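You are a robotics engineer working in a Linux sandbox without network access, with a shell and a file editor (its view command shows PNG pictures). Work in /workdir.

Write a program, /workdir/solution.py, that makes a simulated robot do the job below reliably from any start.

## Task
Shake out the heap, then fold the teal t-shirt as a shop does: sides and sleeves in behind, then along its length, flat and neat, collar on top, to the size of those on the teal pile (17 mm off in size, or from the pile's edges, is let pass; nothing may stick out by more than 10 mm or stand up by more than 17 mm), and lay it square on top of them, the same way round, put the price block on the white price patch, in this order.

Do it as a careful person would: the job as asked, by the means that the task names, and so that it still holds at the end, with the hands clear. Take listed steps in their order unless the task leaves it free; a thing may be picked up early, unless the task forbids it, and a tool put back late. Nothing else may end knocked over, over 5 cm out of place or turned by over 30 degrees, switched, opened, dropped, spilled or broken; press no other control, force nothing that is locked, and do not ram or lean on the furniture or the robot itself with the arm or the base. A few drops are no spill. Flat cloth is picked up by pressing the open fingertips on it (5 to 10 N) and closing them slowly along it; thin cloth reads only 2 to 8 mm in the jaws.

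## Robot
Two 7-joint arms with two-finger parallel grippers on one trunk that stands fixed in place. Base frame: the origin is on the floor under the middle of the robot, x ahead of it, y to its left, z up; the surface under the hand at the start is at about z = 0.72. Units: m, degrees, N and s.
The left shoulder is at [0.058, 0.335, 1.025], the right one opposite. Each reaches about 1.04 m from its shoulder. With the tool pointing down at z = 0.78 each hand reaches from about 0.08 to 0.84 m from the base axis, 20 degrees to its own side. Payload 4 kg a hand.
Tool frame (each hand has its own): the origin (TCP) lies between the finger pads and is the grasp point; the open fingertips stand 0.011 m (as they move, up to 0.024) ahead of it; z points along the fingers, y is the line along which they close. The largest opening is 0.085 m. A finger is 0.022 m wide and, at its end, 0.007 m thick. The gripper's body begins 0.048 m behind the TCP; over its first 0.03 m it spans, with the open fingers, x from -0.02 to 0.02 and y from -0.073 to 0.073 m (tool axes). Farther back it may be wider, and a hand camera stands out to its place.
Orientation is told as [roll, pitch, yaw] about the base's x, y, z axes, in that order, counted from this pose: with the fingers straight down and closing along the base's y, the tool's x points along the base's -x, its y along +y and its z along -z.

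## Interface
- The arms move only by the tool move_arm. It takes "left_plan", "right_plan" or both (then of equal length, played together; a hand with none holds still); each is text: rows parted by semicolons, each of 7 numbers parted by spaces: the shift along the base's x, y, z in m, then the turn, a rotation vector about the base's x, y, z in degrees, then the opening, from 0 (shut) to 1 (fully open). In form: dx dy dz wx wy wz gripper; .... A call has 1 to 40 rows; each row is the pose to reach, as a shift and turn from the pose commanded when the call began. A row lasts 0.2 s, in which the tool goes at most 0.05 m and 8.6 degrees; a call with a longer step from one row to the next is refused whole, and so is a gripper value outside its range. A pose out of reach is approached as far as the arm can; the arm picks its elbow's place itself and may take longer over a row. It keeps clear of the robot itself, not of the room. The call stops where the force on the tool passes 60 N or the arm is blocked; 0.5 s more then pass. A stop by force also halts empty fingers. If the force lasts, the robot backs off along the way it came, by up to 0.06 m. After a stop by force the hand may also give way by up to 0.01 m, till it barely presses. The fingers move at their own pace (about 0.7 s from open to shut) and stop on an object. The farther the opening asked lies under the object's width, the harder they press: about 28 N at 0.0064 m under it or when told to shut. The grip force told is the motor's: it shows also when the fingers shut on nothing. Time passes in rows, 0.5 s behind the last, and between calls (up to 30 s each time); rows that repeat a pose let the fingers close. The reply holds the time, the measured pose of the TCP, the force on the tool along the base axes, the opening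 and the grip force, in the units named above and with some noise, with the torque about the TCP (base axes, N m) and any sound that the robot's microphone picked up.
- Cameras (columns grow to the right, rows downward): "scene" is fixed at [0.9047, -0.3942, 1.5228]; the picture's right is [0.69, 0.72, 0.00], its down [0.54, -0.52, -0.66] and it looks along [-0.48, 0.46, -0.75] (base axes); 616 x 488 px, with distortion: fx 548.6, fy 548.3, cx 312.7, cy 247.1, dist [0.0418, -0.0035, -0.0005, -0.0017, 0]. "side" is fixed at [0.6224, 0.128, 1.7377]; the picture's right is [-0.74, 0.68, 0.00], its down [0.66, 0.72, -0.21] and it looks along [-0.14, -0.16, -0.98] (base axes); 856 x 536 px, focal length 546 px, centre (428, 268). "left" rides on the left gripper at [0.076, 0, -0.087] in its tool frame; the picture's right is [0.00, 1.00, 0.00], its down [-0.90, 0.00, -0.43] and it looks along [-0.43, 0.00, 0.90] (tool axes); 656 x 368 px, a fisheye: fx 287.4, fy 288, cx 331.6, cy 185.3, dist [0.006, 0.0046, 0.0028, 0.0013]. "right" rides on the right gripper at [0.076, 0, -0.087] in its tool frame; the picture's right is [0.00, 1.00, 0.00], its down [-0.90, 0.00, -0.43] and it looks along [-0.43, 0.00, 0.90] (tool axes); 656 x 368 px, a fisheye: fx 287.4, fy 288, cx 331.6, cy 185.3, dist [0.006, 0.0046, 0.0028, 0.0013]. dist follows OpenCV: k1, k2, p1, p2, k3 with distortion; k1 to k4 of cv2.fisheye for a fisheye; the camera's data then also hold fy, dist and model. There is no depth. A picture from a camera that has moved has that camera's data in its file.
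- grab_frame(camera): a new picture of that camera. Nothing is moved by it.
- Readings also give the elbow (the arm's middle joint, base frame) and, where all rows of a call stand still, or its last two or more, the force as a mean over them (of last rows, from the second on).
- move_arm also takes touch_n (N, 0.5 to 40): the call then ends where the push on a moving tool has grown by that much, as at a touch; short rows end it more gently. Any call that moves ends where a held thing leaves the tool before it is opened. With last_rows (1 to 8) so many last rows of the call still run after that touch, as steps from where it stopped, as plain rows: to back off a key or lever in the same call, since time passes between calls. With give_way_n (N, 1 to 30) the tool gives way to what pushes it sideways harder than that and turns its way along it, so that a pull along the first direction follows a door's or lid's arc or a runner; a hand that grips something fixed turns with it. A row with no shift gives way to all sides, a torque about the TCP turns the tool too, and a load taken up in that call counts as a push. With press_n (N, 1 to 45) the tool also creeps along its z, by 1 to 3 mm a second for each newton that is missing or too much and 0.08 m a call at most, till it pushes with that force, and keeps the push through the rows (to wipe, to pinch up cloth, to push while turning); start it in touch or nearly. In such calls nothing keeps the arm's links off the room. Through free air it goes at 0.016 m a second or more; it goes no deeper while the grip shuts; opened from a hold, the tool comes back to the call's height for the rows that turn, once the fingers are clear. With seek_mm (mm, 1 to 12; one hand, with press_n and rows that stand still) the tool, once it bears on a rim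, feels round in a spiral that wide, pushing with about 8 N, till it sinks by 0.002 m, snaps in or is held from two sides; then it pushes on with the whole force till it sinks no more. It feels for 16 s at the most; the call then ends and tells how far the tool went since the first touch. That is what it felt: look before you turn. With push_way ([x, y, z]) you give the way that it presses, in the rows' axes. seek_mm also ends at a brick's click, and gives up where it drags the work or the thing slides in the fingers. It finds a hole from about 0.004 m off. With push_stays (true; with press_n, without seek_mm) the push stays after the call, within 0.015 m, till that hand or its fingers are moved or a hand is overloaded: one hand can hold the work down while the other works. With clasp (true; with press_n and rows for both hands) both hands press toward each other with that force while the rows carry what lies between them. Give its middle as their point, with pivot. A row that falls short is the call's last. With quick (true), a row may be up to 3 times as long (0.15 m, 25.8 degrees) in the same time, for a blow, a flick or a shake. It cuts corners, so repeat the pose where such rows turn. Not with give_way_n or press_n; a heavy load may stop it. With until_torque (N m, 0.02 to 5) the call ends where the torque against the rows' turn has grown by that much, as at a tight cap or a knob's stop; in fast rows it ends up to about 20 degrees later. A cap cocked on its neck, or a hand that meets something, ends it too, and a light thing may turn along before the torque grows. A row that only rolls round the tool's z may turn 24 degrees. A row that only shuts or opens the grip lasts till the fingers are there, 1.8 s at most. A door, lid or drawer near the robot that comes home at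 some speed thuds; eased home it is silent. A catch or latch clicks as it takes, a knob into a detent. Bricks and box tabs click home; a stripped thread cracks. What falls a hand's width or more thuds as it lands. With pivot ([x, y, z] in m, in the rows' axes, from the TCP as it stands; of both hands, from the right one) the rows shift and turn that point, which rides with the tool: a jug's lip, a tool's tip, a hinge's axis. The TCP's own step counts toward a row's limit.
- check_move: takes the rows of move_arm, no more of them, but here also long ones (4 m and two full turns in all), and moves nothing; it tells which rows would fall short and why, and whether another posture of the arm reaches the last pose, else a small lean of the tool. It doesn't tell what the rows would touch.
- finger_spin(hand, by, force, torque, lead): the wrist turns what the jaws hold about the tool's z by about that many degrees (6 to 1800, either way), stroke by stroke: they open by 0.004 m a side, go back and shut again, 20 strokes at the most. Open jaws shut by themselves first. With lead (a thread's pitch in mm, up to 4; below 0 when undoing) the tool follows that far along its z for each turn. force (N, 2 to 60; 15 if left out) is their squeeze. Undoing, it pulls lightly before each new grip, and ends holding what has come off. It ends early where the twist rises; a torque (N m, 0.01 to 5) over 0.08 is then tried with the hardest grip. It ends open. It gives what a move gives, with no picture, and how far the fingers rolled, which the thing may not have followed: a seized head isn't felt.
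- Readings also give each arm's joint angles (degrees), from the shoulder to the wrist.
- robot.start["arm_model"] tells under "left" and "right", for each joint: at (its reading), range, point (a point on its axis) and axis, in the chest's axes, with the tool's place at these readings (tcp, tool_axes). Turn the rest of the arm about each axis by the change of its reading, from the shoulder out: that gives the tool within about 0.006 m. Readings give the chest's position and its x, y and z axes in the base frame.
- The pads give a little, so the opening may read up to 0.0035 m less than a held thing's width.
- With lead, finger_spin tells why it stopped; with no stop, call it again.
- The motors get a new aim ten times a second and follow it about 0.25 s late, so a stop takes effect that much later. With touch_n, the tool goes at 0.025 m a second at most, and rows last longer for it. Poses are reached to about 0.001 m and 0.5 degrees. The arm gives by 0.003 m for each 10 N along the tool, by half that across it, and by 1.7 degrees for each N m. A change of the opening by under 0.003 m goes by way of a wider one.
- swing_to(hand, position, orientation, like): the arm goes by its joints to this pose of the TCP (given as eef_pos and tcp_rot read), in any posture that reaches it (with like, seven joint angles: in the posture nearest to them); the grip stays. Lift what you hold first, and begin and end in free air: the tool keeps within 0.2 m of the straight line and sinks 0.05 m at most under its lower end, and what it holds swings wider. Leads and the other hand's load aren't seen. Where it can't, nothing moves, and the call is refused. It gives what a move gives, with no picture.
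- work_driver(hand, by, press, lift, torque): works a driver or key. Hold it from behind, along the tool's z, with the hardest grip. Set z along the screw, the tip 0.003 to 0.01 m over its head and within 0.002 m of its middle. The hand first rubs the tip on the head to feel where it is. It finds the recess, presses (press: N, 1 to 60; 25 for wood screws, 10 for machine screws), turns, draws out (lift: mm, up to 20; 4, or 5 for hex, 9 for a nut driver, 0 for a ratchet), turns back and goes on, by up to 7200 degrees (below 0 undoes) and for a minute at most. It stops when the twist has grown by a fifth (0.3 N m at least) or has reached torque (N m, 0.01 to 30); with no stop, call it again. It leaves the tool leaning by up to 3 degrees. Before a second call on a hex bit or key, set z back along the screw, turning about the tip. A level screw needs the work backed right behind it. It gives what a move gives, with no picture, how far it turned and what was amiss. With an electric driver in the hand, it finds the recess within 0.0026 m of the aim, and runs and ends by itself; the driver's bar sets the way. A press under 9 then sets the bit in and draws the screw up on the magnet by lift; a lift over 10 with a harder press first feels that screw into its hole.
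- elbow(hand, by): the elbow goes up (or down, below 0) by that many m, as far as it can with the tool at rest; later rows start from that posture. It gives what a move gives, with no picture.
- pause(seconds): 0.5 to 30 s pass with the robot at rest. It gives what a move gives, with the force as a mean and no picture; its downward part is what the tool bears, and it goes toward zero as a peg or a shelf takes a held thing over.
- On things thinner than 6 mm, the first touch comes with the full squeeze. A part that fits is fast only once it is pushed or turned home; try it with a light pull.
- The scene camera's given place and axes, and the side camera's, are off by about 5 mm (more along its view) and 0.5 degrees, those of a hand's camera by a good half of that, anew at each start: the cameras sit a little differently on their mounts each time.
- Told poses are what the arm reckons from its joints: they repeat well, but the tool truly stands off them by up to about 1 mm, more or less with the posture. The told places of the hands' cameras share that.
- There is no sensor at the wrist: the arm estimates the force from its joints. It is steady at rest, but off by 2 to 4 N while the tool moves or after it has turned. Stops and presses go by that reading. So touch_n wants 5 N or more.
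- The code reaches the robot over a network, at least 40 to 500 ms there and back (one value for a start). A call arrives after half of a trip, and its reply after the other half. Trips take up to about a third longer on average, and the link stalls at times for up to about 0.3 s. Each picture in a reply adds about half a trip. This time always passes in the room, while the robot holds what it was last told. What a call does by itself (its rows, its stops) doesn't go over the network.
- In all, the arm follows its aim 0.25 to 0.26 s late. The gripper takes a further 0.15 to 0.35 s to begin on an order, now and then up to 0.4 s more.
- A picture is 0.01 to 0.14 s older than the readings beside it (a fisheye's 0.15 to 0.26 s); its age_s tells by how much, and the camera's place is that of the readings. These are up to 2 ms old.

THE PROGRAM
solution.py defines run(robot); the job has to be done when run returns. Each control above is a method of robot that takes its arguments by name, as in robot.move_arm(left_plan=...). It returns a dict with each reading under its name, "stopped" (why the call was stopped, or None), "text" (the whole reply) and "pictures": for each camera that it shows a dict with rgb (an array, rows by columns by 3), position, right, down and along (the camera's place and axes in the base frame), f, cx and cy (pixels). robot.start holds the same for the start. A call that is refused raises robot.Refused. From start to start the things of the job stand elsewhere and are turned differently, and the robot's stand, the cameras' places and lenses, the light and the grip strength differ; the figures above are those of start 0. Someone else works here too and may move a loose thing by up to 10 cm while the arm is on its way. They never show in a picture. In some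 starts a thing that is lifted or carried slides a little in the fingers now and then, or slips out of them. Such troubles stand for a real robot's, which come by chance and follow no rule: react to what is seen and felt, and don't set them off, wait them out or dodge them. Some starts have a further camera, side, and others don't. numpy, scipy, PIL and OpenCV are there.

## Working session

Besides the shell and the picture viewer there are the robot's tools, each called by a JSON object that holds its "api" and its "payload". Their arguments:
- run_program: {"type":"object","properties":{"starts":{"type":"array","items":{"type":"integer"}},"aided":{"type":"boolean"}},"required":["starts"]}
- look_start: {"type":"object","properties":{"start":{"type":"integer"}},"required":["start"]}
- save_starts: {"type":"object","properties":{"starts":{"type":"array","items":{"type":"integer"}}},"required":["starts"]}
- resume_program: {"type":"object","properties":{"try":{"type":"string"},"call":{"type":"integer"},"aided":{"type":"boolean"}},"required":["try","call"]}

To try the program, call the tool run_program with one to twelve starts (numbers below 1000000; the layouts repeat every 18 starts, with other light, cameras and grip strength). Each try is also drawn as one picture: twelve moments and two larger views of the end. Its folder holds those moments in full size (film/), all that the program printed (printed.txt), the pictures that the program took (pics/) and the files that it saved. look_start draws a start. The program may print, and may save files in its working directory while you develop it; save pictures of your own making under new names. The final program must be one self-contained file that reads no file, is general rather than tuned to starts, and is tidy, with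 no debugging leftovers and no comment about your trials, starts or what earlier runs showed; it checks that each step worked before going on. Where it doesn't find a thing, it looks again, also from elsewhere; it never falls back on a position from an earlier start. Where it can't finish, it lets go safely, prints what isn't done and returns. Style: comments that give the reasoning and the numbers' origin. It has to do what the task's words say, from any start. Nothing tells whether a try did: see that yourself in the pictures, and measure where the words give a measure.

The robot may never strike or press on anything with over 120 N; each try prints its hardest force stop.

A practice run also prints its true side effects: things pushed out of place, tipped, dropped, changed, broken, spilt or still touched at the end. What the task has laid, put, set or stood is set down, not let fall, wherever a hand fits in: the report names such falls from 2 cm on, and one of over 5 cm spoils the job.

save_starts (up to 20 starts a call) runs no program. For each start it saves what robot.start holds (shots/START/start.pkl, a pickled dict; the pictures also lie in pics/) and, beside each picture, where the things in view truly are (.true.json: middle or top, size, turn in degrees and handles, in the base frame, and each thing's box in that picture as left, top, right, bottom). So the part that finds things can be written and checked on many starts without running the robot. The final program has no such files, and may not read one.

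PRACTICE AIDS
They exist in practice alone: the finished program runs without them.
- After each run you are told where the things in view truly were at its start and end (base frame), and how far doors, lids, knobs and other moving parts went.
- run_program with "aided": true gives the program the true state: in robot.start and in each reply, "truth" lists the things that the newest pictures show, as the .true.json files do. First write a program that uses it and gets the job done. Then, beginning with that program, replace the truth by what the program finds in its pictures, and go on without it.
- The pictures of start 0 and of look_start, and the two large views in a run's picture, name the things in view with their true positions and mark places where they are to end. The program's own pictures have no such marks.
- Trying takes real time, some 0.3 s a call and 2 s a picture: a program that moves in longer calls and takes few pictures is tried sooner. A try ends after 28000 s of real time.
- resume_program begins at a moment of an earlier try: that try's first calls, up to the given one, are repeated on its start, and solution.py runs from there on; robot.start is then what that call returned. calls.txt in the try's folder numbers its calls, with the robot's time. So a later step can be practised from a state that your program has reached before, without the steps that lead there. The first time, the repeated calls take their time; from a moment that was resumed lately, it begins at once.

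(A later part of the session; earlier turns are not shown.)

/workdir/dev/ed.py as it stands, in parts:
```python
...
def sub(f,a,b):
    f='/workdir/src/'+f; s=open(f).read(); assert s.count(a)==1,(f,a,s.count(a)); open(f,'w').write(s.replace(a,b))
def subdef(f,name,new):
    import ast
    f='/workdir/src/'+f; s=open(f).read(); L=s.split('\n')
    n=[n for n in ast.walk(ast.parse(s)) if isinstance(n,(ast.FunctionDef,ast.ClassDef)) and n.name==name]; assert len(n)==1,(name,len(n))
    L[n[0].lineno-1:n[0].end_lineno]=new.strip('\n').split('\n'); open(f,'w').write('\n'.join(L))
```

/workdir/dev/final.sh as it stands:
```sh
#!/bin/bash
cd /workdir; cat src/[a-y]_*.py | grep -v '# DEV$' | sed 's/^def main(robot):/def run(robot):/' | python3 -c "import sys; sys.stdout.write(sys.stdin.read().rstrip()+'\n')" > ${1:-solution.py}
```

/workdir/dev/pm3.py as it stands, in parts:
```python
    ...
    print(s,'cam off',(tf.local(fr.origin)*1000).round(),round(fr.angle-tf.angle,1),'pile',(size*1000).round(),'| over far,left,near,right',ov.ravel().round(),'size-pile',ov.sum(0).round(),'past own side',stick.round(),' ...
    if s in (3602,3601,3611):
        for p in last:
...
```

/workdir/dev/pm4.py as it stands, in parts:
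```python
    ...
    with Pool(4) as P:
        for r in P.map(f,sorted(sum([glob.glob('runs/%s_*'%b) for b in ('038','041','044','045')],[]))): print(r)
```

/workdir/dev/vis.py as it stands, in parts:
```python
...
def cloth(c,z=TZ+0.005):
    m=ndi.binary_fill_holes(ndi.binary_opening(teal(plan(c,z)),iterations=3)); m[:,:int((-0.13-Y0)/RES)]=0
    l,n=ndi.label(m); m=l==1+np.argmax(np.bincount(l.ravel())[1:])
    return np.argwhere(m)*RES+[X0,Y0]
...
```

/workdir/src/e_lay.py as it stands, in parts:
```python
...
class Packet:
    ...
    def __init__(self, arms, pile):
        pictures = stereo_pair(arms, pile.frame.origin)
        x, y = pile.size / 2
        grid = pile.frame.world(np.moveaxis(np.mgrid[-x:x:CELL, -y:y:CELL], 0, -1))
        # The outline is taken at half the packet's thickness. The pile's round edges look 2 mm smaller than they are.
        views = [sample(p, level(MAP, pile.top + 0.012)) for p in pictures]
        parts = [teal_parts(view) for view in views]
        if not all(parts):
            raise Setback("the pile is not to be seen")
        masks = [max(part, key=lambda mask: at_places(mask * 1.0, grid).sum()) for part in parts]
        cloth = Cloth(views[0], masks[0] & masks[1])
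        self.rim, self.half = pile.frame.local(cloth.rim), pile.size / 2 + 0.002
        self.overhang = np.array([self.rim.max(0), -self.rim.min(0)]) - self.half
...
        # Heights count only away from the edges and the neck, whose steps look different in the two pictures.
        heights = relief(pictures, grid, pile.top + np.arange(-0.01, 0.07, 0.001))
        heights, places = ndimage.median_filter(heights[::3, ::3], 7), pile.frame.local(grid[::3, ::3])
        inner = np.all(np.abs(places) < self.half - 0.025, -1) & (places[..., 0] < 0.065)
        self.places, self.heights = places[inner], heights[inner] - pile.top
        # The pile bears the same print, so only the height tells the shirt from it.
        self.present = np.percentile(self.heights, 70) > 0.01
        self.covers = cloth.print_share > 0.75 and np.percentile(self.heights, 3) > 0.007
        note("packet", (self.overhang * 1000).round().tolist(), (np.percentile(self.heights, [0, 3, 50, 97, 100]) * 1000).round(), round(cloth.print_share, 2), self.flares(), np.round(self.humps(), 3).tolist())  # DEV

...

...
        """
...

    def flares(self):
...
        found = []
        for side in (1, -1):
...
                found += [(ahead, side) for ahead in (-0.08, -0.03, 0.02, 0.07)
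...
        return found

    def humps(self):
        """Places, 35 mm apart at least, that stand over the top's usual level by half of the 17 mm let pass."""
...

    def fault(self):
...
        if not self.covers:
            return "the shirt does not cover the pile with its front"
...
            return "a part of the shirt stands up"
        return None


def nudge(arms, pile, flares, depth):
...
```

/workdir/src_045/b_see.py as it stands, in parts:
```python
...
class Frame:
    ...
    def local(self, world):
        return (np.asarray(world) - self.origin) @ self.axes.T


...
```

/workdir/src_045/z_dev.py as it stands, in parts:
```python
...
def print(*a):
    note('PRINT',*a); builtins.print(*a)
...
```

View /workdir/pics/m045.png

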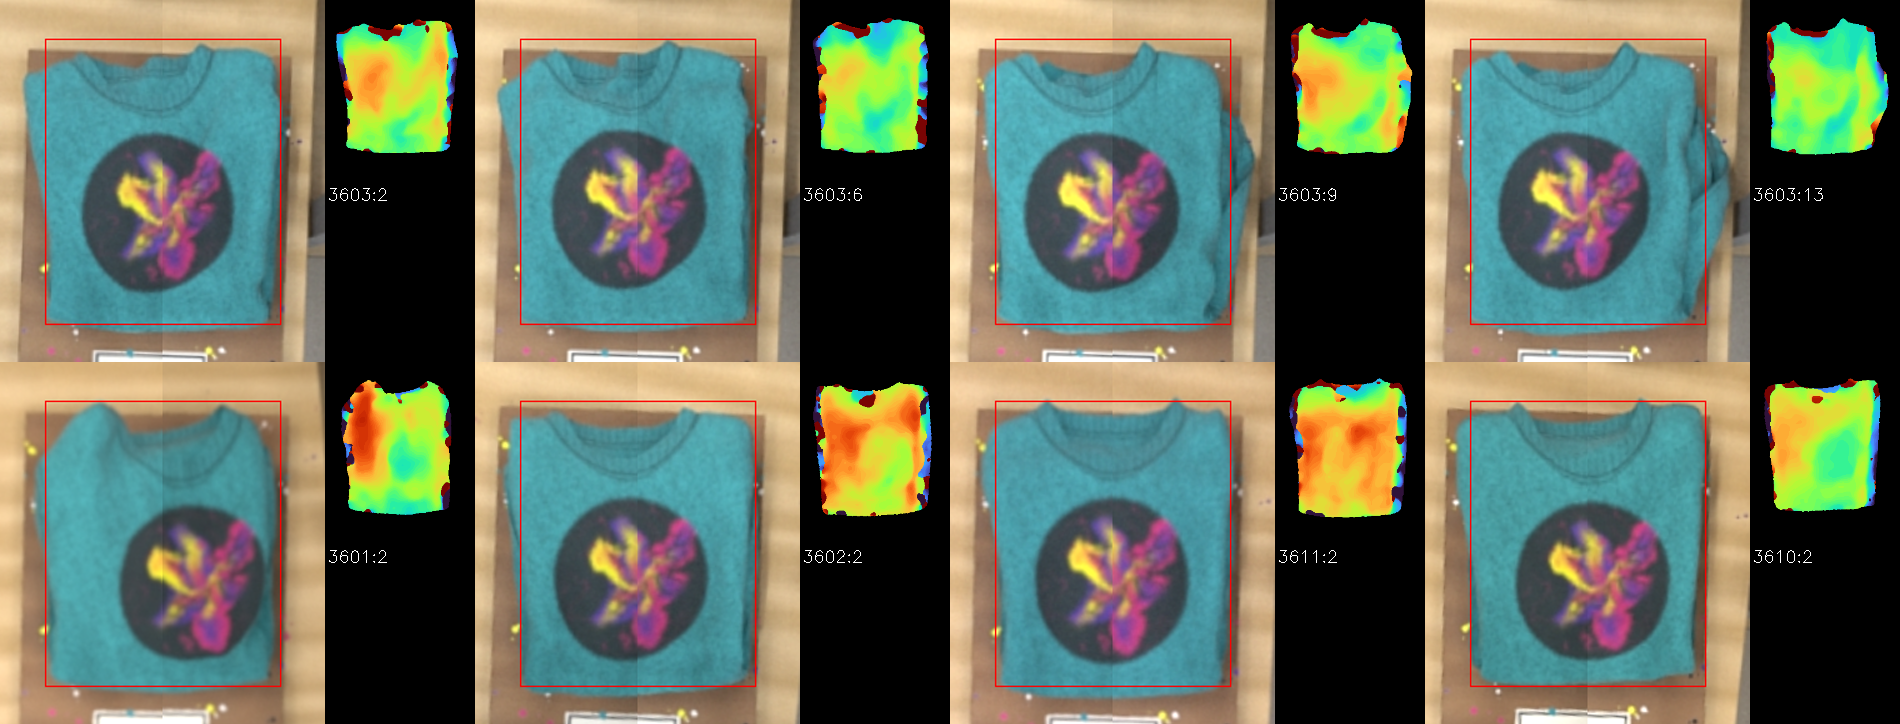

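View /workdir/runs/045_start3611/film.png

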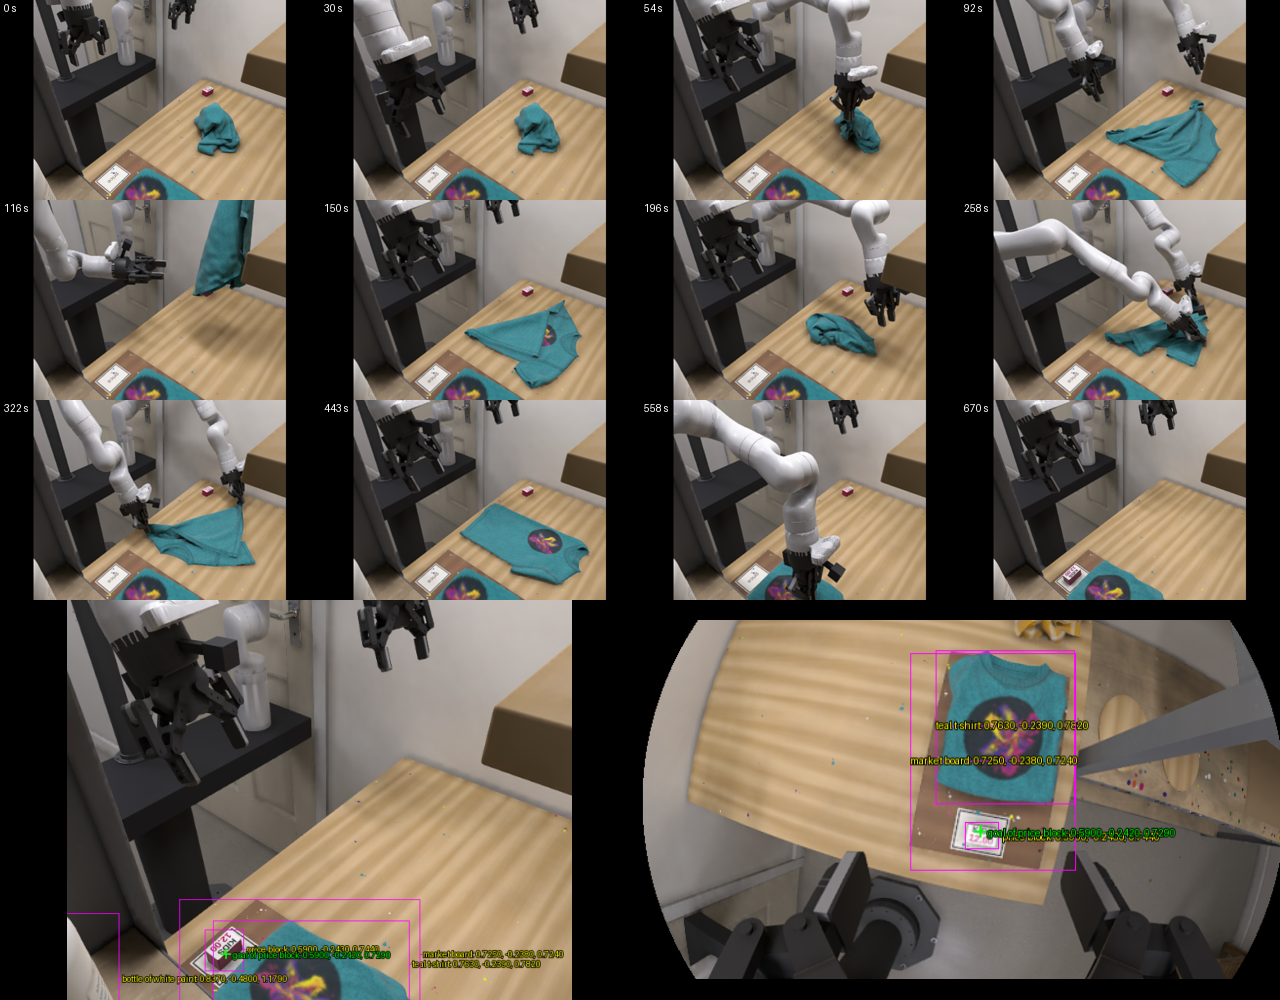

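```bash
cd /workdir && diff -rq src src_045; cd dev && python3 - <<'EOF'
from ed import *
sub('e_lay.py','''        self.overhang = np.array([self.rim.max(0), -self.rim.min(0)]) - self.half
''','''        self.overhang = np.array([self.rim.max(0), -self.rim.min(0)]) - self.half
        self.print_aside = abs(pile.frame.local(cloth.print_place)[1]) if cloth.print_share else 0.0
''')
subdef('e_lay.py','flares','''
    def sticks_out(self, side):
        """How far each point of the rim lies past the pile's side or, if that is farther in, the packet's own.

        A side makes up a good quarter of the rim, so the 87th percentile is the line that it keeps on the whole.
        """
        across = side * self.rim[:, 1]
        return across - min(self.half[1], np.percentile(across, 87))

    def flares(self):
        """Where to push on each side that sticks out by over 7.5 mm, as (place along the pile, side)."""
        found = []
        for side in (1, -1):
            out = self.sticks_out(side)
            if out.max() > 0.0075:
                found += [(ahead, side) for ahead in (-0.08, -0.03, 0.02, 0.07)
                          if np.any(out[np.abs(self.rim[:, 0] - ahead) < 0.025] > 0.005)]
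        return found
''')
subdef('e_lay.py','fault','''
    def fault(self):
        """What is amiss by the task's measures, less a margin for the pictures' error; None if nothing is."""
        if not self.covers:
            return "the shirt does not cover the pile with its front"
        out = max(self.overhang.max(), *(self.sticks_out(side).max() for side in (1, -1)))
        if out > 0.009:
            return "a part of the shirt sticks out by %.0f mm" % (1000 * out)
        if self.overhang.sum(0).max() > 0.015:
            return "the shirt is larger than those of the pile"
        if self.print_aside > 0.017:
            return "the fold is lopsided, with the print %.0f mm off the middle" % (1000 * self.print_aside)
        if np.ptp(np.percentile(self.heights, (50, 97))) > 0.013:
            return "a part of the shirt stands up"
        return None
''')
EOF
cd .. && bash dev/final.sh && sed -i "s/,k.fault())/,str([round(k.sticks_out(s).max()*1000,1) for s in (1,-1)])+' '+str(k.flares())+' '+str(k.fault()))/" dev/pm4.py && python3 dev/pm4.py | sed 's/np.float64//g'
```

```text
038_start20    n 4 over [  1   2   6   5] stick [ 7.4  5.2] print  -10 (one view  -12) hump  4  4 [(6.6), (5.3)] [] None
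038_start25    n 4 over [  0   6   3   2] stick [10.6  3.5] print   -0 (one view   -3) hump  4  5 [(10.6), (4.5)] [(0.02, 1), (0.07, 1)] a part of the shirt sticks out by 11 mm
038_start26    n 5 over [ -1   0  -2   4] stick [ 4.5  5.8] print    2 (one view    1) hump  5  7 [(4.4), (6.2)] [] None
038_start27    n 4 over [  3   3  -1  -5] stick [ 8.0  1.0] print   -6 (one view   -8) hump  6  7 [(6.0), (2.0)] [] None
038_start31    n 6 over [ -4  -5   2   6] stick [ 3.5  4.7] print   -9 (one view  -11) hump  5  7 [(4.3), (5.9)] [] None
038_start35    n 7 over [ -0   3  -0  -3] stick [ 5.5  5.7] print   -2 (one view   -4) hump  6  7 [(5.6), (6.7)] [] None
038_start36    n 3 over [-14  -8  -5 -10] stick [ 2.8  1.2] print   -1 (one view    1) hump  5  9 [(3.0), (1.3)] [] the shirt does not cover the pile with its front
038_start37    n 5 over [ -0   1   3  -1] stick [ 4.5  2.2] print  -11 (one view  -14) hump  6  7 [(5.2), (2.9)] [] None
038_start39    n 7 over [  2  -4  -1   2] stick [ 3.3  4.2] print  -20 (one view  -23) hump  6  7 [(4.1), (4.2)] [] the fold is lopsided, with the print 23 mm off the middle
038_start40    n 8 over [  1   3   0  -3] stick [ 5.0  6.3] print   -4 (one view   -6) hump  7  7 [(5.5), (7.1)] [] None
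038_start42    n 4 over [ -1   5   3  -0] stick [ 7.4  1.7] print    0 (one view   -2) hump  5  6 [(7.8), (2.2)] [(0.02, 1), (0.07, 1)] None
038_start51    n 4 over [  2   2   3   6] stick [ 5.1  6.7] print  -11 (one view  -13) hump  7  8 [(6.2), (6.4)] [] None
041_start38    n 4 over [  6   5  -1   3] stick [ 8.6  1.5] print   -4 (one view   -6) hump  2  3 [(8.7), (3.1)] [(0.02, 1), (0.07, 1)] None
041_start41    n 6 over [  2   4   2  -1] stick [ 3.8  4.6] print    1 (one view    1) hump  4  5 [(4.0), (4.4)] [] None
041_start43    n 6 over [ -1  -2   2  -2] stick [ 2.5  1.7] print    4 (one view    3) hump  7  8 [(2.4), (2.2)] [] None
041_start44    n 4 over [  4   3   2   5] stick [ 7.6  2.5] print   -1 (one view   -3) hump  4  5 [(7.3), (4.9)] [] None
041_start45    n 7 over [  8  -4  -1  -6] stick [ 1.0  1.0] print    4 (one view    1) hump 10 11 [(1.0), (1.0)] [] None
041_start46    n 7 over [  1   9  -3  -2] stick [ 6.6  1.5] print   -5 (one view   -8) hump  7 11 [(8.8), (2.0)] [(0.02, 1), (0.07, 1)] None
041_start47    n 7 over [ -2   6  -1   6] stick [ 5.0  5.8] print   -1 (one view   -3) hump  8  8 [(6.1), (6.3)] [] None
041_start48    n 6 over [  3   5  -4   0] stick [ 2.4  2.6] print    7 (one view    6) hump  6  7 [(5.3), (3.1)] [] None
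041_start49    n 7 over [  5   3  -2  -3] stick [ 6.2  2.1] print   -3 (one view   -5) hump  7  9 [(5.9), (2.6)] [] None
041_start50    n 6 over [  6   6  -3  -3] stick [ 8.4  2.3] print   -5 (one view   -5) hump  5  6 [(8.7), (2.6)] [(0.02, 1), (0.07, 1)] None
041_start52    n 5 over [  7   8   0  -6] stick [ 7.3  2.4] print   -6 (one view   -8) hump  6  8 [(8.3), (2.7)] [(0.02, 1), (0.07, 1)] None
041_start54    n 4 over [  4  -2   3   4] stick [ 4.4  3.5] print   -4 (one view   -6) hump  6  7 [(4.5), (3.6)] [] None
044_start1800  n 5 over [  2   2   5   4] stick [ 6.3  4.0] print    7 (one view    5) hump  6  6 [(6.4), (5.0)] [] None
044_start1801  n 4 over [  3   3   1   2] stick [ 8.3  4.0] print    0 (one view   -1) hump  4  5 [(7.9), (4.2)] [(0.02, 1), (0.07, 1)] None
044_start1803  n 7 over [  5   6  -1  -2] stick [ 4.3  1.5] print   -5 (one view   -7) hump  7  8 [(5.9), (1.9)] [] None
044_start1804  n 7 over [ -1   5   5   3] stick [ 3.2  5.0] print    1 (one view   -1) hump  4  5 [(5.5), (6.6)] [] None
044_start1806  n 7 over [  4   0   2   3] stick [ 2.9  4.3] print   -0 (one view   -2) hump  5  7 [(3.3), (5.6)] [] None
044_start1809  n 5 over [  2   2   4   1] stick [ 5.0  3.0] print   -2 (one view   -4) hump  4  5 [(5.0), (3.0)] [] None
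044_start1810  n 4 over [ -1   3  -2   1] stick [ 6.7  3.3] print   -4 (one view   -5) hump  4  5 [(6.6), (4.0)] [] None
044_start1813  n 5 over [ -1   2   3   4] stick [ 4.4  3.4] print   -4 (one view   -6) hump  6  7 [(5.0), (4.1)] [] None
044_start1815  n 5 over [  5  -1  -2  -1] stick [ 2.7  1.6] print   -6 (one view   -9) hump  5  6 [(2.7), (2.3)] [] None
044_start1817  n 4 over [  3  -4   2  -1] stick [ 1.5  1.6] print   -7 (one view   -9) hump  6  7 [(2.4), (1.9)] [] None
044_start1822  n 7 over [  6   3  -6   6] stick [ 5.0  8.3] print    8 (one view    6) hump  6  8 [(5.1), (9.4)] [(0.02, -1), (0.07, -1)] a part of the shirt sticks out by 9 mm
044_start1833  n 4 over [  5   3   1  -4] stick [ 5.0  1.0] print    4 (one view    2) hump  5  5 [(5.8), (1.0)] [] None
045_start3600  n 7 over [  2   5  -0   5] stick [ 5.0  4.0] print   -6 (one view   -7) hump  6  8 [(7.0), (5.0)] [] None
045_start3601  n 7 over [ -1   6   4  -2] stick [ 5.9  3.4] print  -24 (one view  -26) hump  8  9 [(7.1), (4.0)] [] the fold is lopsided, with the print 26 mm off the middle
045_start3602  n 7 over [ -1   8   3   4] stick [ 9.3  3.9] print    3 (one view    1) hump  4  7 [(10.1), (4.5)] [(0.07, 1)] a part of the shirt sticks out by 10 mm
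045_start3603  n19 over [  4   2   3  -1] stick [ 3.7  5.0] print    4 (one view    3) hump  7  8 [(3.8), (5.3)] [] None
045_start3605  n 5 over [ -1   4   7   7] stick [ 7.7  3.8] print    5 (one view    4) hump  4  7 [(8.0), (6.9)] [(0.02, 1), (0.07, 1)] None
045_start3607  n 4 over [  0  -3   7   2] stick [ 1.8  1.7] print   -3 (one view   -4) hump  5  7 [(2.3), (2.5)] [] None
045_start3608  n 4 over [  5   6  -1  -1] stick [ 2.0  2.8] print    3 (one view    2) hump  4  5 [(5.8), (3.6)] [] None
045_start3610  n 7 over [  5   3  -4  -1] stick [ 4.7  1.0] print   -6 (one view   -8) hump 12 14 [(5.4), (1.5)] [] None
045_start3611  n 6 over [  3   6   5  -1] stick [10.1  1.0] print   -0 (one view   -3) hump  7  8 [(10.5), (1.4)] [(0.02, 1), (0.07, 1)] a part of the shirt sticks out by 11 mm
045_start3612  n 7 over [  6   5  -1   1] stick [ 3.0  2.1] print   -1 (one view   -2) hump  8  9 [(4.6), (2.4)] [] None
045_start3614  n 4 over [ -1  -3   2   5] stick [ 1.8  4.2] print  -10 (one view  -12) hump  7  8 [(2.2), (5.3)] [] None
045_start3616  n 5 over [  4   1  -0   6] stick [ 3.3  7.8] print    3 (one view    2) hump  6  7 [(3.5), (7.0)] [] None
```

```bash
cd /workdir && cp solution.py final_046.py && grep -n "note(\|report(\|SHIFT\|DEV\|imwrite\|savez\|truth\|pickle" solution.py; awk 'length>120' solution.py | head; python3 -c "import ast;ast.parse(open('solution.py').read());print('ok')"; diff final_045.py solution.py; timeout 300 python3 dev/mock.py 3 /workdir/dev/patch.py 2>&1 | tail -1 | cut -c1-80
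```

```text
ok
1051a1052
>         self.print_aside = abs(pile.frame.local(cloth.print_place)[1]) if cloth.print_share else 0.0
1060a1062,1069
>     def sticks_out(self, side):
>         """How far each point of the rim lies past the pile's side or, if that is farther in, the packet's own.
> 
>         A side makes up a good quarter of the rim, so the 87th percentile is the line that it keeps on the whole.
>         """
>         across = side * self.rim[:, 1]
>         return across - min(self.half[1], np.percentile(across, 87))
> 
1062c1071
<         """Where to push on each side that reaches over 7 mm past the pile, as (place along the pile, side)."""
---
>         """Where to push on each side that sticks out by over 7.5 mm, as (place along the pile, side)."""
1065,1066c1074,1075
<             out = side * self.rim[:, 1] - self.half[1]
<             if out.max() > 0.007:
---
>             out = self.sticks_out(side)
>             if out.max() > 0.0075:
1068c1077
<                           if np.any(out[np.abs(self.rim[:, 0] - ahead) < 0.025] > 0.004)]
---
>                           if np.any(out[np.abs(self.rim[:, 0] - ahead) < 0.025] > 0.005)]
1080c1089
<         """What is amiss by the task's measures, which the pictures tell to about 2 mm; None if nothing is."""
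---
>         """What is amiss by the task's measures, less a margin for the pictures' error; None if nothing is."""
1083,1085c1092,1099
<         if self.overhang.max() > 0.012 or self.overhang.sum(0).max() > 0.017:
<             return "the shirt reaches %.0f mm past the pile" % (1000 * self.overhang.max())
<         if np.ptp(np.percentile(self.heights, (50, 97))) > 0.015:
---
>         out = max(self.overhang.max(), *(self.sticks_out(side).max() for side in (1, -1)))
>         if out > 0.009:
>             return "a part of the shirt sticks out by %.0f mm" % (1000 * out)
>         if self.overhang.sum(0).max() > 0.015:
>             return "the shirt is larger than those of the pile"
>         if self.print_aside > 0.017:
>             return "the fold is lopsided, with the print %.0f mm off the middle" % (1000 * self.print_aside)
>         if np.ptp(np.percentile(self.heights, (50, 97))) > 0.013:
mock ok, t 257.5999999999999 calls 155 3:1.0/1.0 12:1.0/0.3 15:1.0/1.0 18:0.4/1.
```

{"api": "run_program", "payload": {"starts": [7204,7206,7209,7213,7215,7217,7202,7208,7211,7214]}}

```text
start 7204: the program ran to its end; ended at 344 s after 132 calls; force stops 0; side effects: none; picture: runs/046_start7204/film.png
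truly, at the start (base frame, m): teal t-shirt middle [0.745, 0.146, 0.752], its own corners (two of the hem, then the upper outer ends) [[0.666, 0.141, 0.721], [0.738, 0.151, 0.721], [0.794, 0.048, 0.721], [0.69, 0.223, 0.721]], the middle of its top edge [0.829, 0.124, 0.725], 20% lying open; price block middle [0.578, 0.353, 0.735], turned -88.0 degrees; white price patch top [0.585, -0.243, 0.729], turned -84.0 degrees
truly, at the end (base frame, m): teal t-shirt middle [0.759, -0.227, 0.782], its own corners (two of the hem, then the upper outer ends) [[0.846, -0.162, 0.776], [0.862, -0.275, 0.772], [0.79, -0.178, 0.784], [0.808, -0.253, 0.776]], the middle of its top edge [0.86, -0.202, 0.773], 27% lying open; price block middle [0.586, -0.243, 0.744], turned -84.0 degrees; white price patch top [0.585, -0.243, 0.729], turned -84.0 degrees; folded teal t-shirt middle [0.767, -0.227, 0.76], turned -83.0 degrees; market board middle [0.719, -0.229, 0.724], turned -84.0 degrees; folded teal t-shirt middle [0.767, -0.219, 0.739], turned -85.0 degrees

start 7206: the program ran to its end; ended at 363 s after 144 calls; force stops 0; side effects: none; picture: runs/046_start7206/film.png
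truly, at the start (base frame, m): teal t-shirt middle [0.742, 0.15, 0.755], its own corners (two of the hem, then the upper outer ends) [[0.749, 0.193, 0.721], [0.769, 0.143, 0.722], [0.752, 0.034, 0.721], [0.684, 0.189, 0.721]], the middle of its top edge [0.741, 0.12, 0.777], 18% lying open; price block middle [0.571, 0.395, 0.735], turned -76.0 degrees; white price patch top [0.586, -0.215, 0.729], turned -97.0 degrees; market board middle [0.72, -0.231, 0.724], turned -97.0 degrees; folded teal t-shirt middle [0.767, -0.239, 0.76], turned -95.0 degrees; folded teal t-shirt middle [0.765, -0.241, 0.739], turned -98.0 degrees
truly, at the end (base frame, m): teal t-shirt middle [0.755, -0.237, 0.782], its own corners (two of the hem, then the upper outer ends) [[0.836, -0.211, 0.784], [0.831, -0.283, 0.776], [0.802, -0.185, 0.786], [0.79, -0.27, 0.781]], the middle of its top edge [0.869, -0.254, 0.772], 28% lying open; price block middle [0.585, -0.214, 0.744], turned -97.0 degrees; white price patch top [0.586, -0.215, 0.729], turned -97.0 degrees; folded teal t-shirt middle [0.767, -0.239, 0.76], turned -95.0 degrees; market board middle [0.72, -0.23, 0.724], turned -97.0 degrees; folded teal t-shirt middle [0.765, -0.241, 0.739], turned -98.0 degrees

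start 7209: the program ran to its end; ended at 364 s after 166 calls; force stops 0; side effects: none; picture: runs/046_start7209/film.png
truly, at the start (base frame, m): teal t-shirt middle [0.742, 0.15, 0.755], its own corners (two of the hem, then the upper outer ends) [[0.749, 0.194, 0.721], [0.769, 0.144, 0.722], [0.752, 0.034, 0.721], [0.684, 0.19, 0.721]], the middle of its top edge [0.741, 0.121, 0.777], 18% lying open; price block middle [0.533, 0.374, 0.735], turned -94.0 degrees; white price patch top [0.569, -0.227, 0.729], turned -91.0 degrees; market board middle [0.704, -0.23, 0.724], turned -91.0 degrees; folded teal t-shirt middle [0.752, -0.234, 0.76], turned -90.0 degrees; folded teal t-shirt middle [0.75, -0.232, 0.739], turned -93.0 degrees
truly, at the end (base frame, m): teal t-shirt middle [0.746, -0.226, 0.784], its own corners (two of the hem, then the upper outer ends) [[0.817, -0.189, 0.777], [0.822, -0.262, 0.778], [0.78, -0.163, 0.787], [0.818, -0.259, 0.781]], the middle of its top edge [0.861, -0.228, 0.774], 27% lying open; price block middle [0.57, -0.224, 0.744], turned -92.0 degrees; white price patch top [0.569, -0.227, 0.729], turned -91.0 degrees; folded teal t-shirt middle [0.752, -0.234, 0.76], turned -90.0 degrees; folded teal t-shirt middle [0.75, -0.232, 0.739], turned -93.0 degrees; market board middle [0.704, -0.23, 0.724], turned -91.0 degrees

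start 7213: the program ran to its end; ended at 378 s after 169 calls; force stops 0; side effects: none; picture: runs/046_start7213/film.png
truly, at the start (base frame, m): teal t-shirt middle [0.739, 0.127, 0.752], its own corners (two of the hem, then the upper outer ends) [[0.818, 0.132, 0.721], [0.746, 0.123, 0.721], [0.69, 0.226, 0.721], [0.794, 0.051, 0.721]], the middle of its top edge [0.655, 0.15, 0.725], 20% lying open; price block middle [0.543, 0.35, 0.735], turned -68.0 degrees; white price patch top [0.581, -0.253, 0.729], turned -88.0 degrees; market board middle [0.716, -0.249, 0.724], turned -88.0 degrees; folded teal t-shirt middle [0.764, -0.25, 0.76], turned -87.0 degrees; folded teal t-shirt middle [0.764, -0.246, 0.739], turned -90.0 degrees
truly, at the end (base frame, m): teal t-shirt middle [0.754, -0.248, 0.781], its own corners (two of the hem, then the upper outer ends) [[0.836, -0.188, 0.776], [0.85, -0.299, 0.772], [0.793, -0.182, 0.787], [0.803, -0.286, 0.779]], the middle of its top edge [0.87, -0.234, 0.772], 28% lying open; price block middle [0.584, -0.253, 0.744], turned -89.0 degrees; white price patch top [0.581, -0.253, 0.729], turned -88.0 degrees; folded teal t-shirt middle [0.763, -0.248, 0.76], turned -86.0 degrees; market board middle [0.716, -0.249, 0.724], turned -88.0 degrees; folded teal t-shirt middle [0.764, -0.246, 0.739], turned -90.0 degrees
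Setback: the price block is not in the right hand

start 7215: the program ran to its end; ended at 1598 s after 584 calls; force stops 0; side effects: none; picture: runs/046_start7215/film.png
truly, at the start (base frame, m): teal t-shirt middle [0.745, 0.146, 0.752], its own corners (two of the hem, then the upper outer ends) [[0.666, 0.141, 0.721], [0.738, 0.151, 0.721], [0.794, 0.048, 0.721], [0.69, 0.223, 0.721]], the middle of its top edge [0.829, 0.124, 0.725], 20% lying open; price block middle [0.536, 0.353, 0.735], turned -104.0 degrees; white price patch top [0.589, -0.234, 0.729], turned -92.0 degrees; market board middle [0.724, -0.239, 0.724], turned -92.0 degrees; folded teal t-shirt middle [0.772, -0.243, 0.76], turned -91.0 degrees
truly, at the end (base frame, m): teal t-shirt middle [0.763, -0.243, 0.782], its own corners (two of the hem, then the upper outer ends) [[0.836, -0.197, 0.792], [0.834, -0.276, 0.782], [0.813, -0.199, 0.788], [0.813, -0.278, 0.782]], the middle of its top edge [0.877, -0.242, 0.776], 28% lying open; price block middle [0.589, -0.233, 0.744], turned -91.0 degrees; white price patch top [0.589, -0.234, 0.729], turned -92.0 degrees; folded teal t-shirt middle [0.772, -0.244, 0.76], turned -91.0 degrees; market board middle [0.724, -0.239, 0.724], turned -92.0 degrees; folded teal t-shirt middle [0.77, -0.242, 0.739], turned -93.0 degrees
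Folding anew: the fold is lopsided, with the print 17 mm off the middle
Setback: the right hand holds nothing

start 7217: the program ran to its end; ended at 540 s after 245 calls; force stops 0; side effects: none; picture: runs/046_start7217/film.png
truly, at the start (base frame, m): teal t-shirt middle [0.742, 0.15, 0.755], its own corners (two of the hem, then the upper outer ends) [[0.749, 0.193, 0.721], [0.769, 0.143, 0.722], [0.752, 0.034, 0.721], [0.684, 0.189, 0.721]], the middle of its top edge [0.741, 0.12, 0.777], 18% lying open; price block middle [0.561, 0.35, 0.735], turned -90.0 degrees; white price patch top [0.57, -0.239, 0.729], turned -91.0 degrees; market board middle [0.705, -0.241, 0.724], turned -91.0 degrees; folded teal t-shirt middle [0.753, -0.245, 0.76], turned -90.0 degrees; folded teal t-shirt middle [0.752, -0.242, 0.739], turned -92.0 degrees
truly, at the end (base frame, m): teal t-shirt middle [0.748, -0.245, 0.781], its own corners (two of the hem, then the upper outer ends) [[0.831, -0.213, 0.776], [0.817, -0.286, 0.785], [0.806, -0.208, 0.788], [0.81, -0.284, 0.778]], the middle of its top edge [0.867, -0.251, 0.772], 29% lying open; price block middle [0.571, -0.239, 0.744], turned -91.0 degrees; white price patch top [0.57, -0.239, 0.729], turned -91.0 degrees; bottle of white paint middle [0.837, -0.48, 1.179], turned -99.0 degrees; folded teal t-shirt middle [0.753, -0.245, 0.76], turned -89.0 degrees; folded teal t-shirt middle [0.752, -0.242, 0.739], turned -92.0 degrees; market board middle [0.705, -0.241, 0.724], turned -91.0 degrees
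Setback: the left hand holds nothing

start 7202: the program ran to its end; ended at 754 s after 341 calls; force stops 0; side effects: none; picture: runs/046_start7202/film.png
truly, at the start (base frame, m): teal t-shirt middle [0.742, 0.124, 0.755], its own corners (two of the hem, then the upper outer ends) [[0.735, 0.08, 0.721], [0.715, 0.13, 0.722], [0.732, 0.24, 0.721], [0.8, 0.084, 0.721]], the middle of its top edge [0.743, 0.153, 0.777], 18% lying open; price block middle [0.573, 0.375, 0.735], turned -108.0 degrees; white price patch top [0.582, -0.236, 0.729], turned -85.0 degrees; market board middle [0.717, -0.225, 0.724], turned -85.0 degrees; folded teal t-shirt middle [0.765, -0.224, 0.76], turned -84.0 degrees; folded teal t-shirt middle [0.765, -0.218, 0.739], turned -87.0 degrees
truly, at the end (base frame, m): teal t-shirt middle [0.759, -0.225, 0.782], its own corners (two of the hem, then the upper outer ends) [[0.846, -0.177, 0.775], [0.837, -0.246, 0.778], [0.81, -0.162, 0.785], [0.819, -0.256, 0.787]], the middle of its top edge [0.876, -0.211, 0.772], 29% lying open; price block middle [0.582, -0.233, 0.744], turned -85.0 degrees; white price patch top [0.582, -0.236, 0.729], turned -85.0 degrees; folded teal t-shirt middle [0.765, -0.224, 0.76], turned -84.0 degrees; market board middle [0.717, -0.225, 0.724], turned -85.0 degrees; folded teal t-shirt middle [0.765, -0.218, 0.739], turned -87.0 degrees

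start 7208: the program ran to its end; ended at 391 s after 160 calls; force stops 0; side effects: none; picture: runs/046_start7208/film.png
truly, at the start (base frame, m): teal t-shirt middle [0.742, 0.15, 0.755], its own corners (two of the hem, then the upper outer ends) [[0.749, 0.193, 0.721], [0.769, 0.143, 0.722], [0.752, 0.034, 0.721], [0.684, 0.189, 0.721]], the middle of its top edge [0.741, 0.12, 0.777], 18% lying open; price block middle [0.535, 0.355, 0.735], turned -96.0 degrees; white price patch top [0.597, -0.228, 0.729], turned -94.0 degrees; market board middle [0.732, -0.237, 0.724], turned -94.0 degrees; folded teal t-shirt middle [0.78, -0.243, 0.76], turned -92.0 degrees; folded teal t-shirt middle [0.778, -0.242, 0.739], turned -95.0 degrees
truly, at the end (base frame, m): teal t-shirt middle [0.771, -0.238, 0.782], its own corners (two of the hem, then the upper outer ends) [[0.856, -0.202, 0.777], [0.84, -0.295, 0.781], [0.83, -0.206, 0.793], [0.836, -0.252, 0.783]], the middle of its top edge [0.887, -0.234, 0.772], 29% lying open; price block middle [0.598, -0.225, 0.744], turned -93.0 degrees; white price patch top [0.597, -0.228, 0.729], turned -94.0 degrees; bottle of white paint middle [0.837, -0.48, 1.179], turned -99.0 degrees; folded teal t-shirt middle [0.78, -0.242, 0.76], turned -92.0 degrees; market board middle [0.732, -0.237, 0.724], turned -94.0 degrees; bottle cap middle [0.837, -0.48, 1.256], turned -99.0 degrees; folded teal t-shirt middle [0.778, -0.242, 0.739], turned -95.0 degrees

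start 7211: the program ran to its end; ended at 372 s after 158 calls; force stops 0; side effects: none; picture: runs/046_start7211/film.png
truly, at the start (base frame, m): teal t-shirt middle [0.742, 0.15, 0.755], its own corners (two of the hem, then the upper outer ends) [[0.749, 0.193, 0.721], [0.769, 0.143, 0.722], [0.752, 0.034, 0.721], [0.684, 0.189, 0.721]], the middle of its top edge [0.741, 0.12, 0.777], 18% lying open; price block middle [0.58, 0.37, 0.735], turned -100.0 degrees; white price patch top [0.59, -0.242, 0.729], turned -88.0 degrees
truly, at the end (base frame, m): teal t-shirt middle [0.764, -0.24, 0.781], its own corners (two of the hem, then the upper outer ends) [[0.844, -0.179, 0.779], [0.842, -0.266, 0.776], [0.813, -0.191, 0.791], [0.824, -0.269, 0.78]], the middle of its top edge [0.881, -0.238, 0.774], 29% lying open; price block middle [0.592, -0.244, 0.744], turned -88.0 degrees; white price patch top [0.59, -0.242, 0.729], turned -88.0 degrees; bottle of white paint middle [0.837, -0.48, 1.179], turned -99.0 degrees; folded teal t-shirt middle [0.773, -0.239, 0.76], turned -87.0 degrees; market board middle [0.725, -0.238, 0.724], turned -88.0 degrees; folded teal t-shirt middle [0.773, -0.235, 0.739], turned -90.0 degrees
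Setback: a move was stopped in row 12 (right hand): the held thing left the tool; the commanded pose is now the measured one

start 7214: the program ran to its end; ended at 413 s after 162 calls; force stops 0; side effects: none; picture: runs/046_start7214/film.png
truly, at the start (base frame, m): teal t-shirt middle [0.742, 0.123, 0.755], its own corners (two of the hem, then the upper outer ends) [[0.735, 0.08, 0.721], [0.715, 0.13, 0.722], [0.733, 0.239, 0.721], [0.8, 0.084, 0.721]], the middle of its top edge [0.743, 0.153, 0.777], 18% lying open; price block middle [0.532, 0.344, 0.735], turned -81.0 degrees; white price patch top [0.599, -0.257, 0.729], turned -89.0 degrees
truly, at the end (base frame, m): teal t-shirt middle [0.773, -0.254, 0.781], its own corners (two of the hem, then the upper outer ends) [[0.857, -0.226, 0.787], [0.865, -0.298, 0.772], [0.825, -0.197, 0.79], [0.819, -0.289, 0.778]], the middle of its top edge [0.89, -0.232, 0.772], 29% lying open; price block middle [0.598, -0.251, 0.744], turned -89.0 degrees; white price patch top [0.599, -0.257, 0.729], turned -89.0 degrees; folded teal t-shirt middle [0.781, -0.258, 0.76], turned -88.0 degrees; market board middle [0.734, -0.256, 0.724], turned -89.0 degrees; folded teal t-shirt middle [0.78, -0.254, 0.739], turned -91.0 degrees
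Setback: the price block is not in the left hand
```

```bash
cd /workdir && cmp solution.py final_046.py && cmp solution.py runs/046_start7204/solution.py && echo same && python3 - <<'EOF'
import re
s=open('dev/pm2.py').read()
s=re.sub(r'T=\{.*?\}', 'T={7204:(0.767,-0.227,-83),7206:(0.767,-0.239,-95),7209:(0.752,-0.234,-90),7213:(0.763,-0.248,-86),7215:(0.772,-0.244,-91),7217:(0.753,-0.245,-89),7202:(0.765,-0.224,-84),7208:(0.78,-0.242,-92),7211:(0.773,-0.239,-87),7214:(0.781,-0.258,-88)}', s, flags=re.S).replace('045','046')
open('dev/pm2.py','w').write(s)
s=open('dev/pm3.py').read().replace('045','046').replace('(3602,3601,3611)','(7204,7209,7215)'); open('dev/pm3.py','w').write(s)
s=open('dev/pm4.py').read().replace("('038','041','044','045')","('046',)"); open('dev/pm4.py','w').write(s)
EOF
python3 dev/pm2.py; python3 dev/pm3.py; python3 dev/pm4.py | sed 's/np.float64//g'
```

```text
same
7204 5 /128_right.png ends [-114.  116.] sides [-96.  95.] L 230 W 190 print [-23.  -1.] h med/max [25. 32.]
7206 4 /140_right.png ends [-117.  114.] sides [-98.  92.] L 232 W 190 print [-30. -14.] h med/max [23. 28.]
7209 7 /163_right.png ends [-114.  116.] sides [-80. 103.] L 230 W 183 print [-18.  -4.] h med/max [25. 32.]
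7213 4 /152_right.png ends [-115.  116.] sides [-98.  96.] L 231 W 194 print [-24.  -4.] h med/max [16. 23.]
7215 12 /611_right.png ends [-118.  116.] sides [-95.  98.] L 234 W 193 print [-30.  -5.] h med/max [24. 30.]
7217 6 /250_right.png ends [-118.  120.] sides [-97.  96.] L 238 W 193 print [-24.   0.] h med/max [23. 30.]
7202 5 /353_right.png ends [-116.  118.] sides [-90.  97.] L 234 W 187 print [-23.  -2.] h med/max [23. 28.]
7208 6 /157_right.png ends [-120.  110.] sides [-90. 102.] L 230 W 193 print [-25.   3.] h med/max [17. 23.]
7211 4 /139_right.png ends [-125.  109.] sides [-101.   91.] L 235 W 192 print [-31. -14.] h med/max [18. 27.]
7214 5 /148_right.png ends [-117.  116.] sides [-88. 103.] L 234 W 191 print [-27.   9.] h med/max [17. 25.]
7204 cam off [2. 0.] 0.6 pile [228. 184.] | over far,left,near,right [-2. -1.  1.  1.] size-pile [-1.  0.] past own side [3. 2.] | thick med/max [28. 35.]
7206 cam off [-2. -0.] -0.8 pile [225. 182.] | over far,left,near,right [ 1. -2.  1.  3.] size-pile [3. 0.] past own side [4. 5.] | thick med/max [29. 34.]
7209 cam off [-2.  3.] 0.0 pile [222. 180.] | over far,left,near,right [  2.   5.  -3. -13.] size-pile [-0. -8.] past own side [7. 2.] | thick med/max [34. 41.]
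7213 cam off [-1. -2.] -0.4 pile [222. 182.] | over far,left,near,right [ 1.  4. -0.  1.] size-pile [1. 5.] past own side [7. 3.] | thick med/max [29. 36.]
7215 cam off [-2.  3.] -0.1 pile [225. 182.] | over far,left,near,right [2. 0. 1. 4.] size-pile [3. 4.] past own side [7. 6.] | thick med/max [27. 33.]
7217 cam off [-2.  1.] -1.0 pile [225. 182.] | over far,left,near,right [6. 1. 1. 2.] size-pile [7. 3.] past own side [6. 7.] | thick med/max [29. 36.]
7202 cam off [-4.  4.] 0.5 pile [225. 183.] | over far,left,near,right [ 6. -3. -2. -1.] size-pile [ 4. -4.] past own side [2. 3.] | thick med/max [30. 34.]
7208 cam off [-5.  4.] -0.4 pile [222. 181.] | over far,left,near,right [-0.  4.  0. -2.] size-pile [0. 3.] past own side [5. 4.] | thick med/max [30. 36.]
7211 cam off [-9. -2.] -0.0 pile [223. 182.] | over far,left,near,right [ 2. -2.  2.  4.] size-pile [4. 2.] past own side [6. 6.] | thick med/max [28. 37.]
7214 cam off [-4.  6.] 0.3 pile [224. 182.] | over far,left,near,right [ 4.  1. -1. -1.] size-pile [ 3. -0.] past own side [2. 5.] | thick med/max [27. 35.]
046_start7202  n 5 over [  6  -1  -2   1] stick [ 2.4  3.0] print   -4 (one view   -5) hump  3  4 [(3.1), (3.0)] [] None
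046_start7204  n 5 over [ -2  -0  -0   2] stick [ 2.8  2.4] print    1 (one view   -1) hump  6  7 [(3.6), (3.0)] [] None
046_start7206  n 4 over [  2  -1   2   4] stick [ 3.4  4.4] print  -13 (one view  -14) hump  4  5 [(4.0), (5.1)] [] None
046_start7208  n 6 over [  2   7   2   0] stick [ 4.7  3.5] print    0 (one view   -0) hump  6  6 [(6.6), (4.3)] [] None
046_start7209  n 7 over [  5   8  -1 -10] stick [ 8.0  2.0] print   -4 (one view   -7) hump  6  7 [(8.0), (2.0)] [(0.02, 1), (0.07, 1)] None
046_start7211  n 4 over [  4  -1   3   6] stick [ 6.0  5.0] print  -11 (one view  -12) hump  7  8 [(6.3), (6.2)] [] None
046_start7213  n 4 over [  3   5   2   3] stick [ 6.9  3.7] print   -1 (one view   -2) hump  5  6 [(6.3), (5.3)] [] None
046_start7214  n 5 over [  6   2  -1   1] stick [ 1.9  5.8] print    4 (one view    3) hump  7  8 [(2.3), (6.7)] [] None
046_start7215  n12 over [  3   2   1   5] stick [ 7.2  5.7] print   -7 (one view   -9) hump  5  7 [(7.2), (5.3)] [] None
046_start7217  n 6 over [  6   2   1   4] stick [ 6.0  7.0] print    1 (one view   -1) hump  6  7 [(6.0), (7.0)] [] None
```

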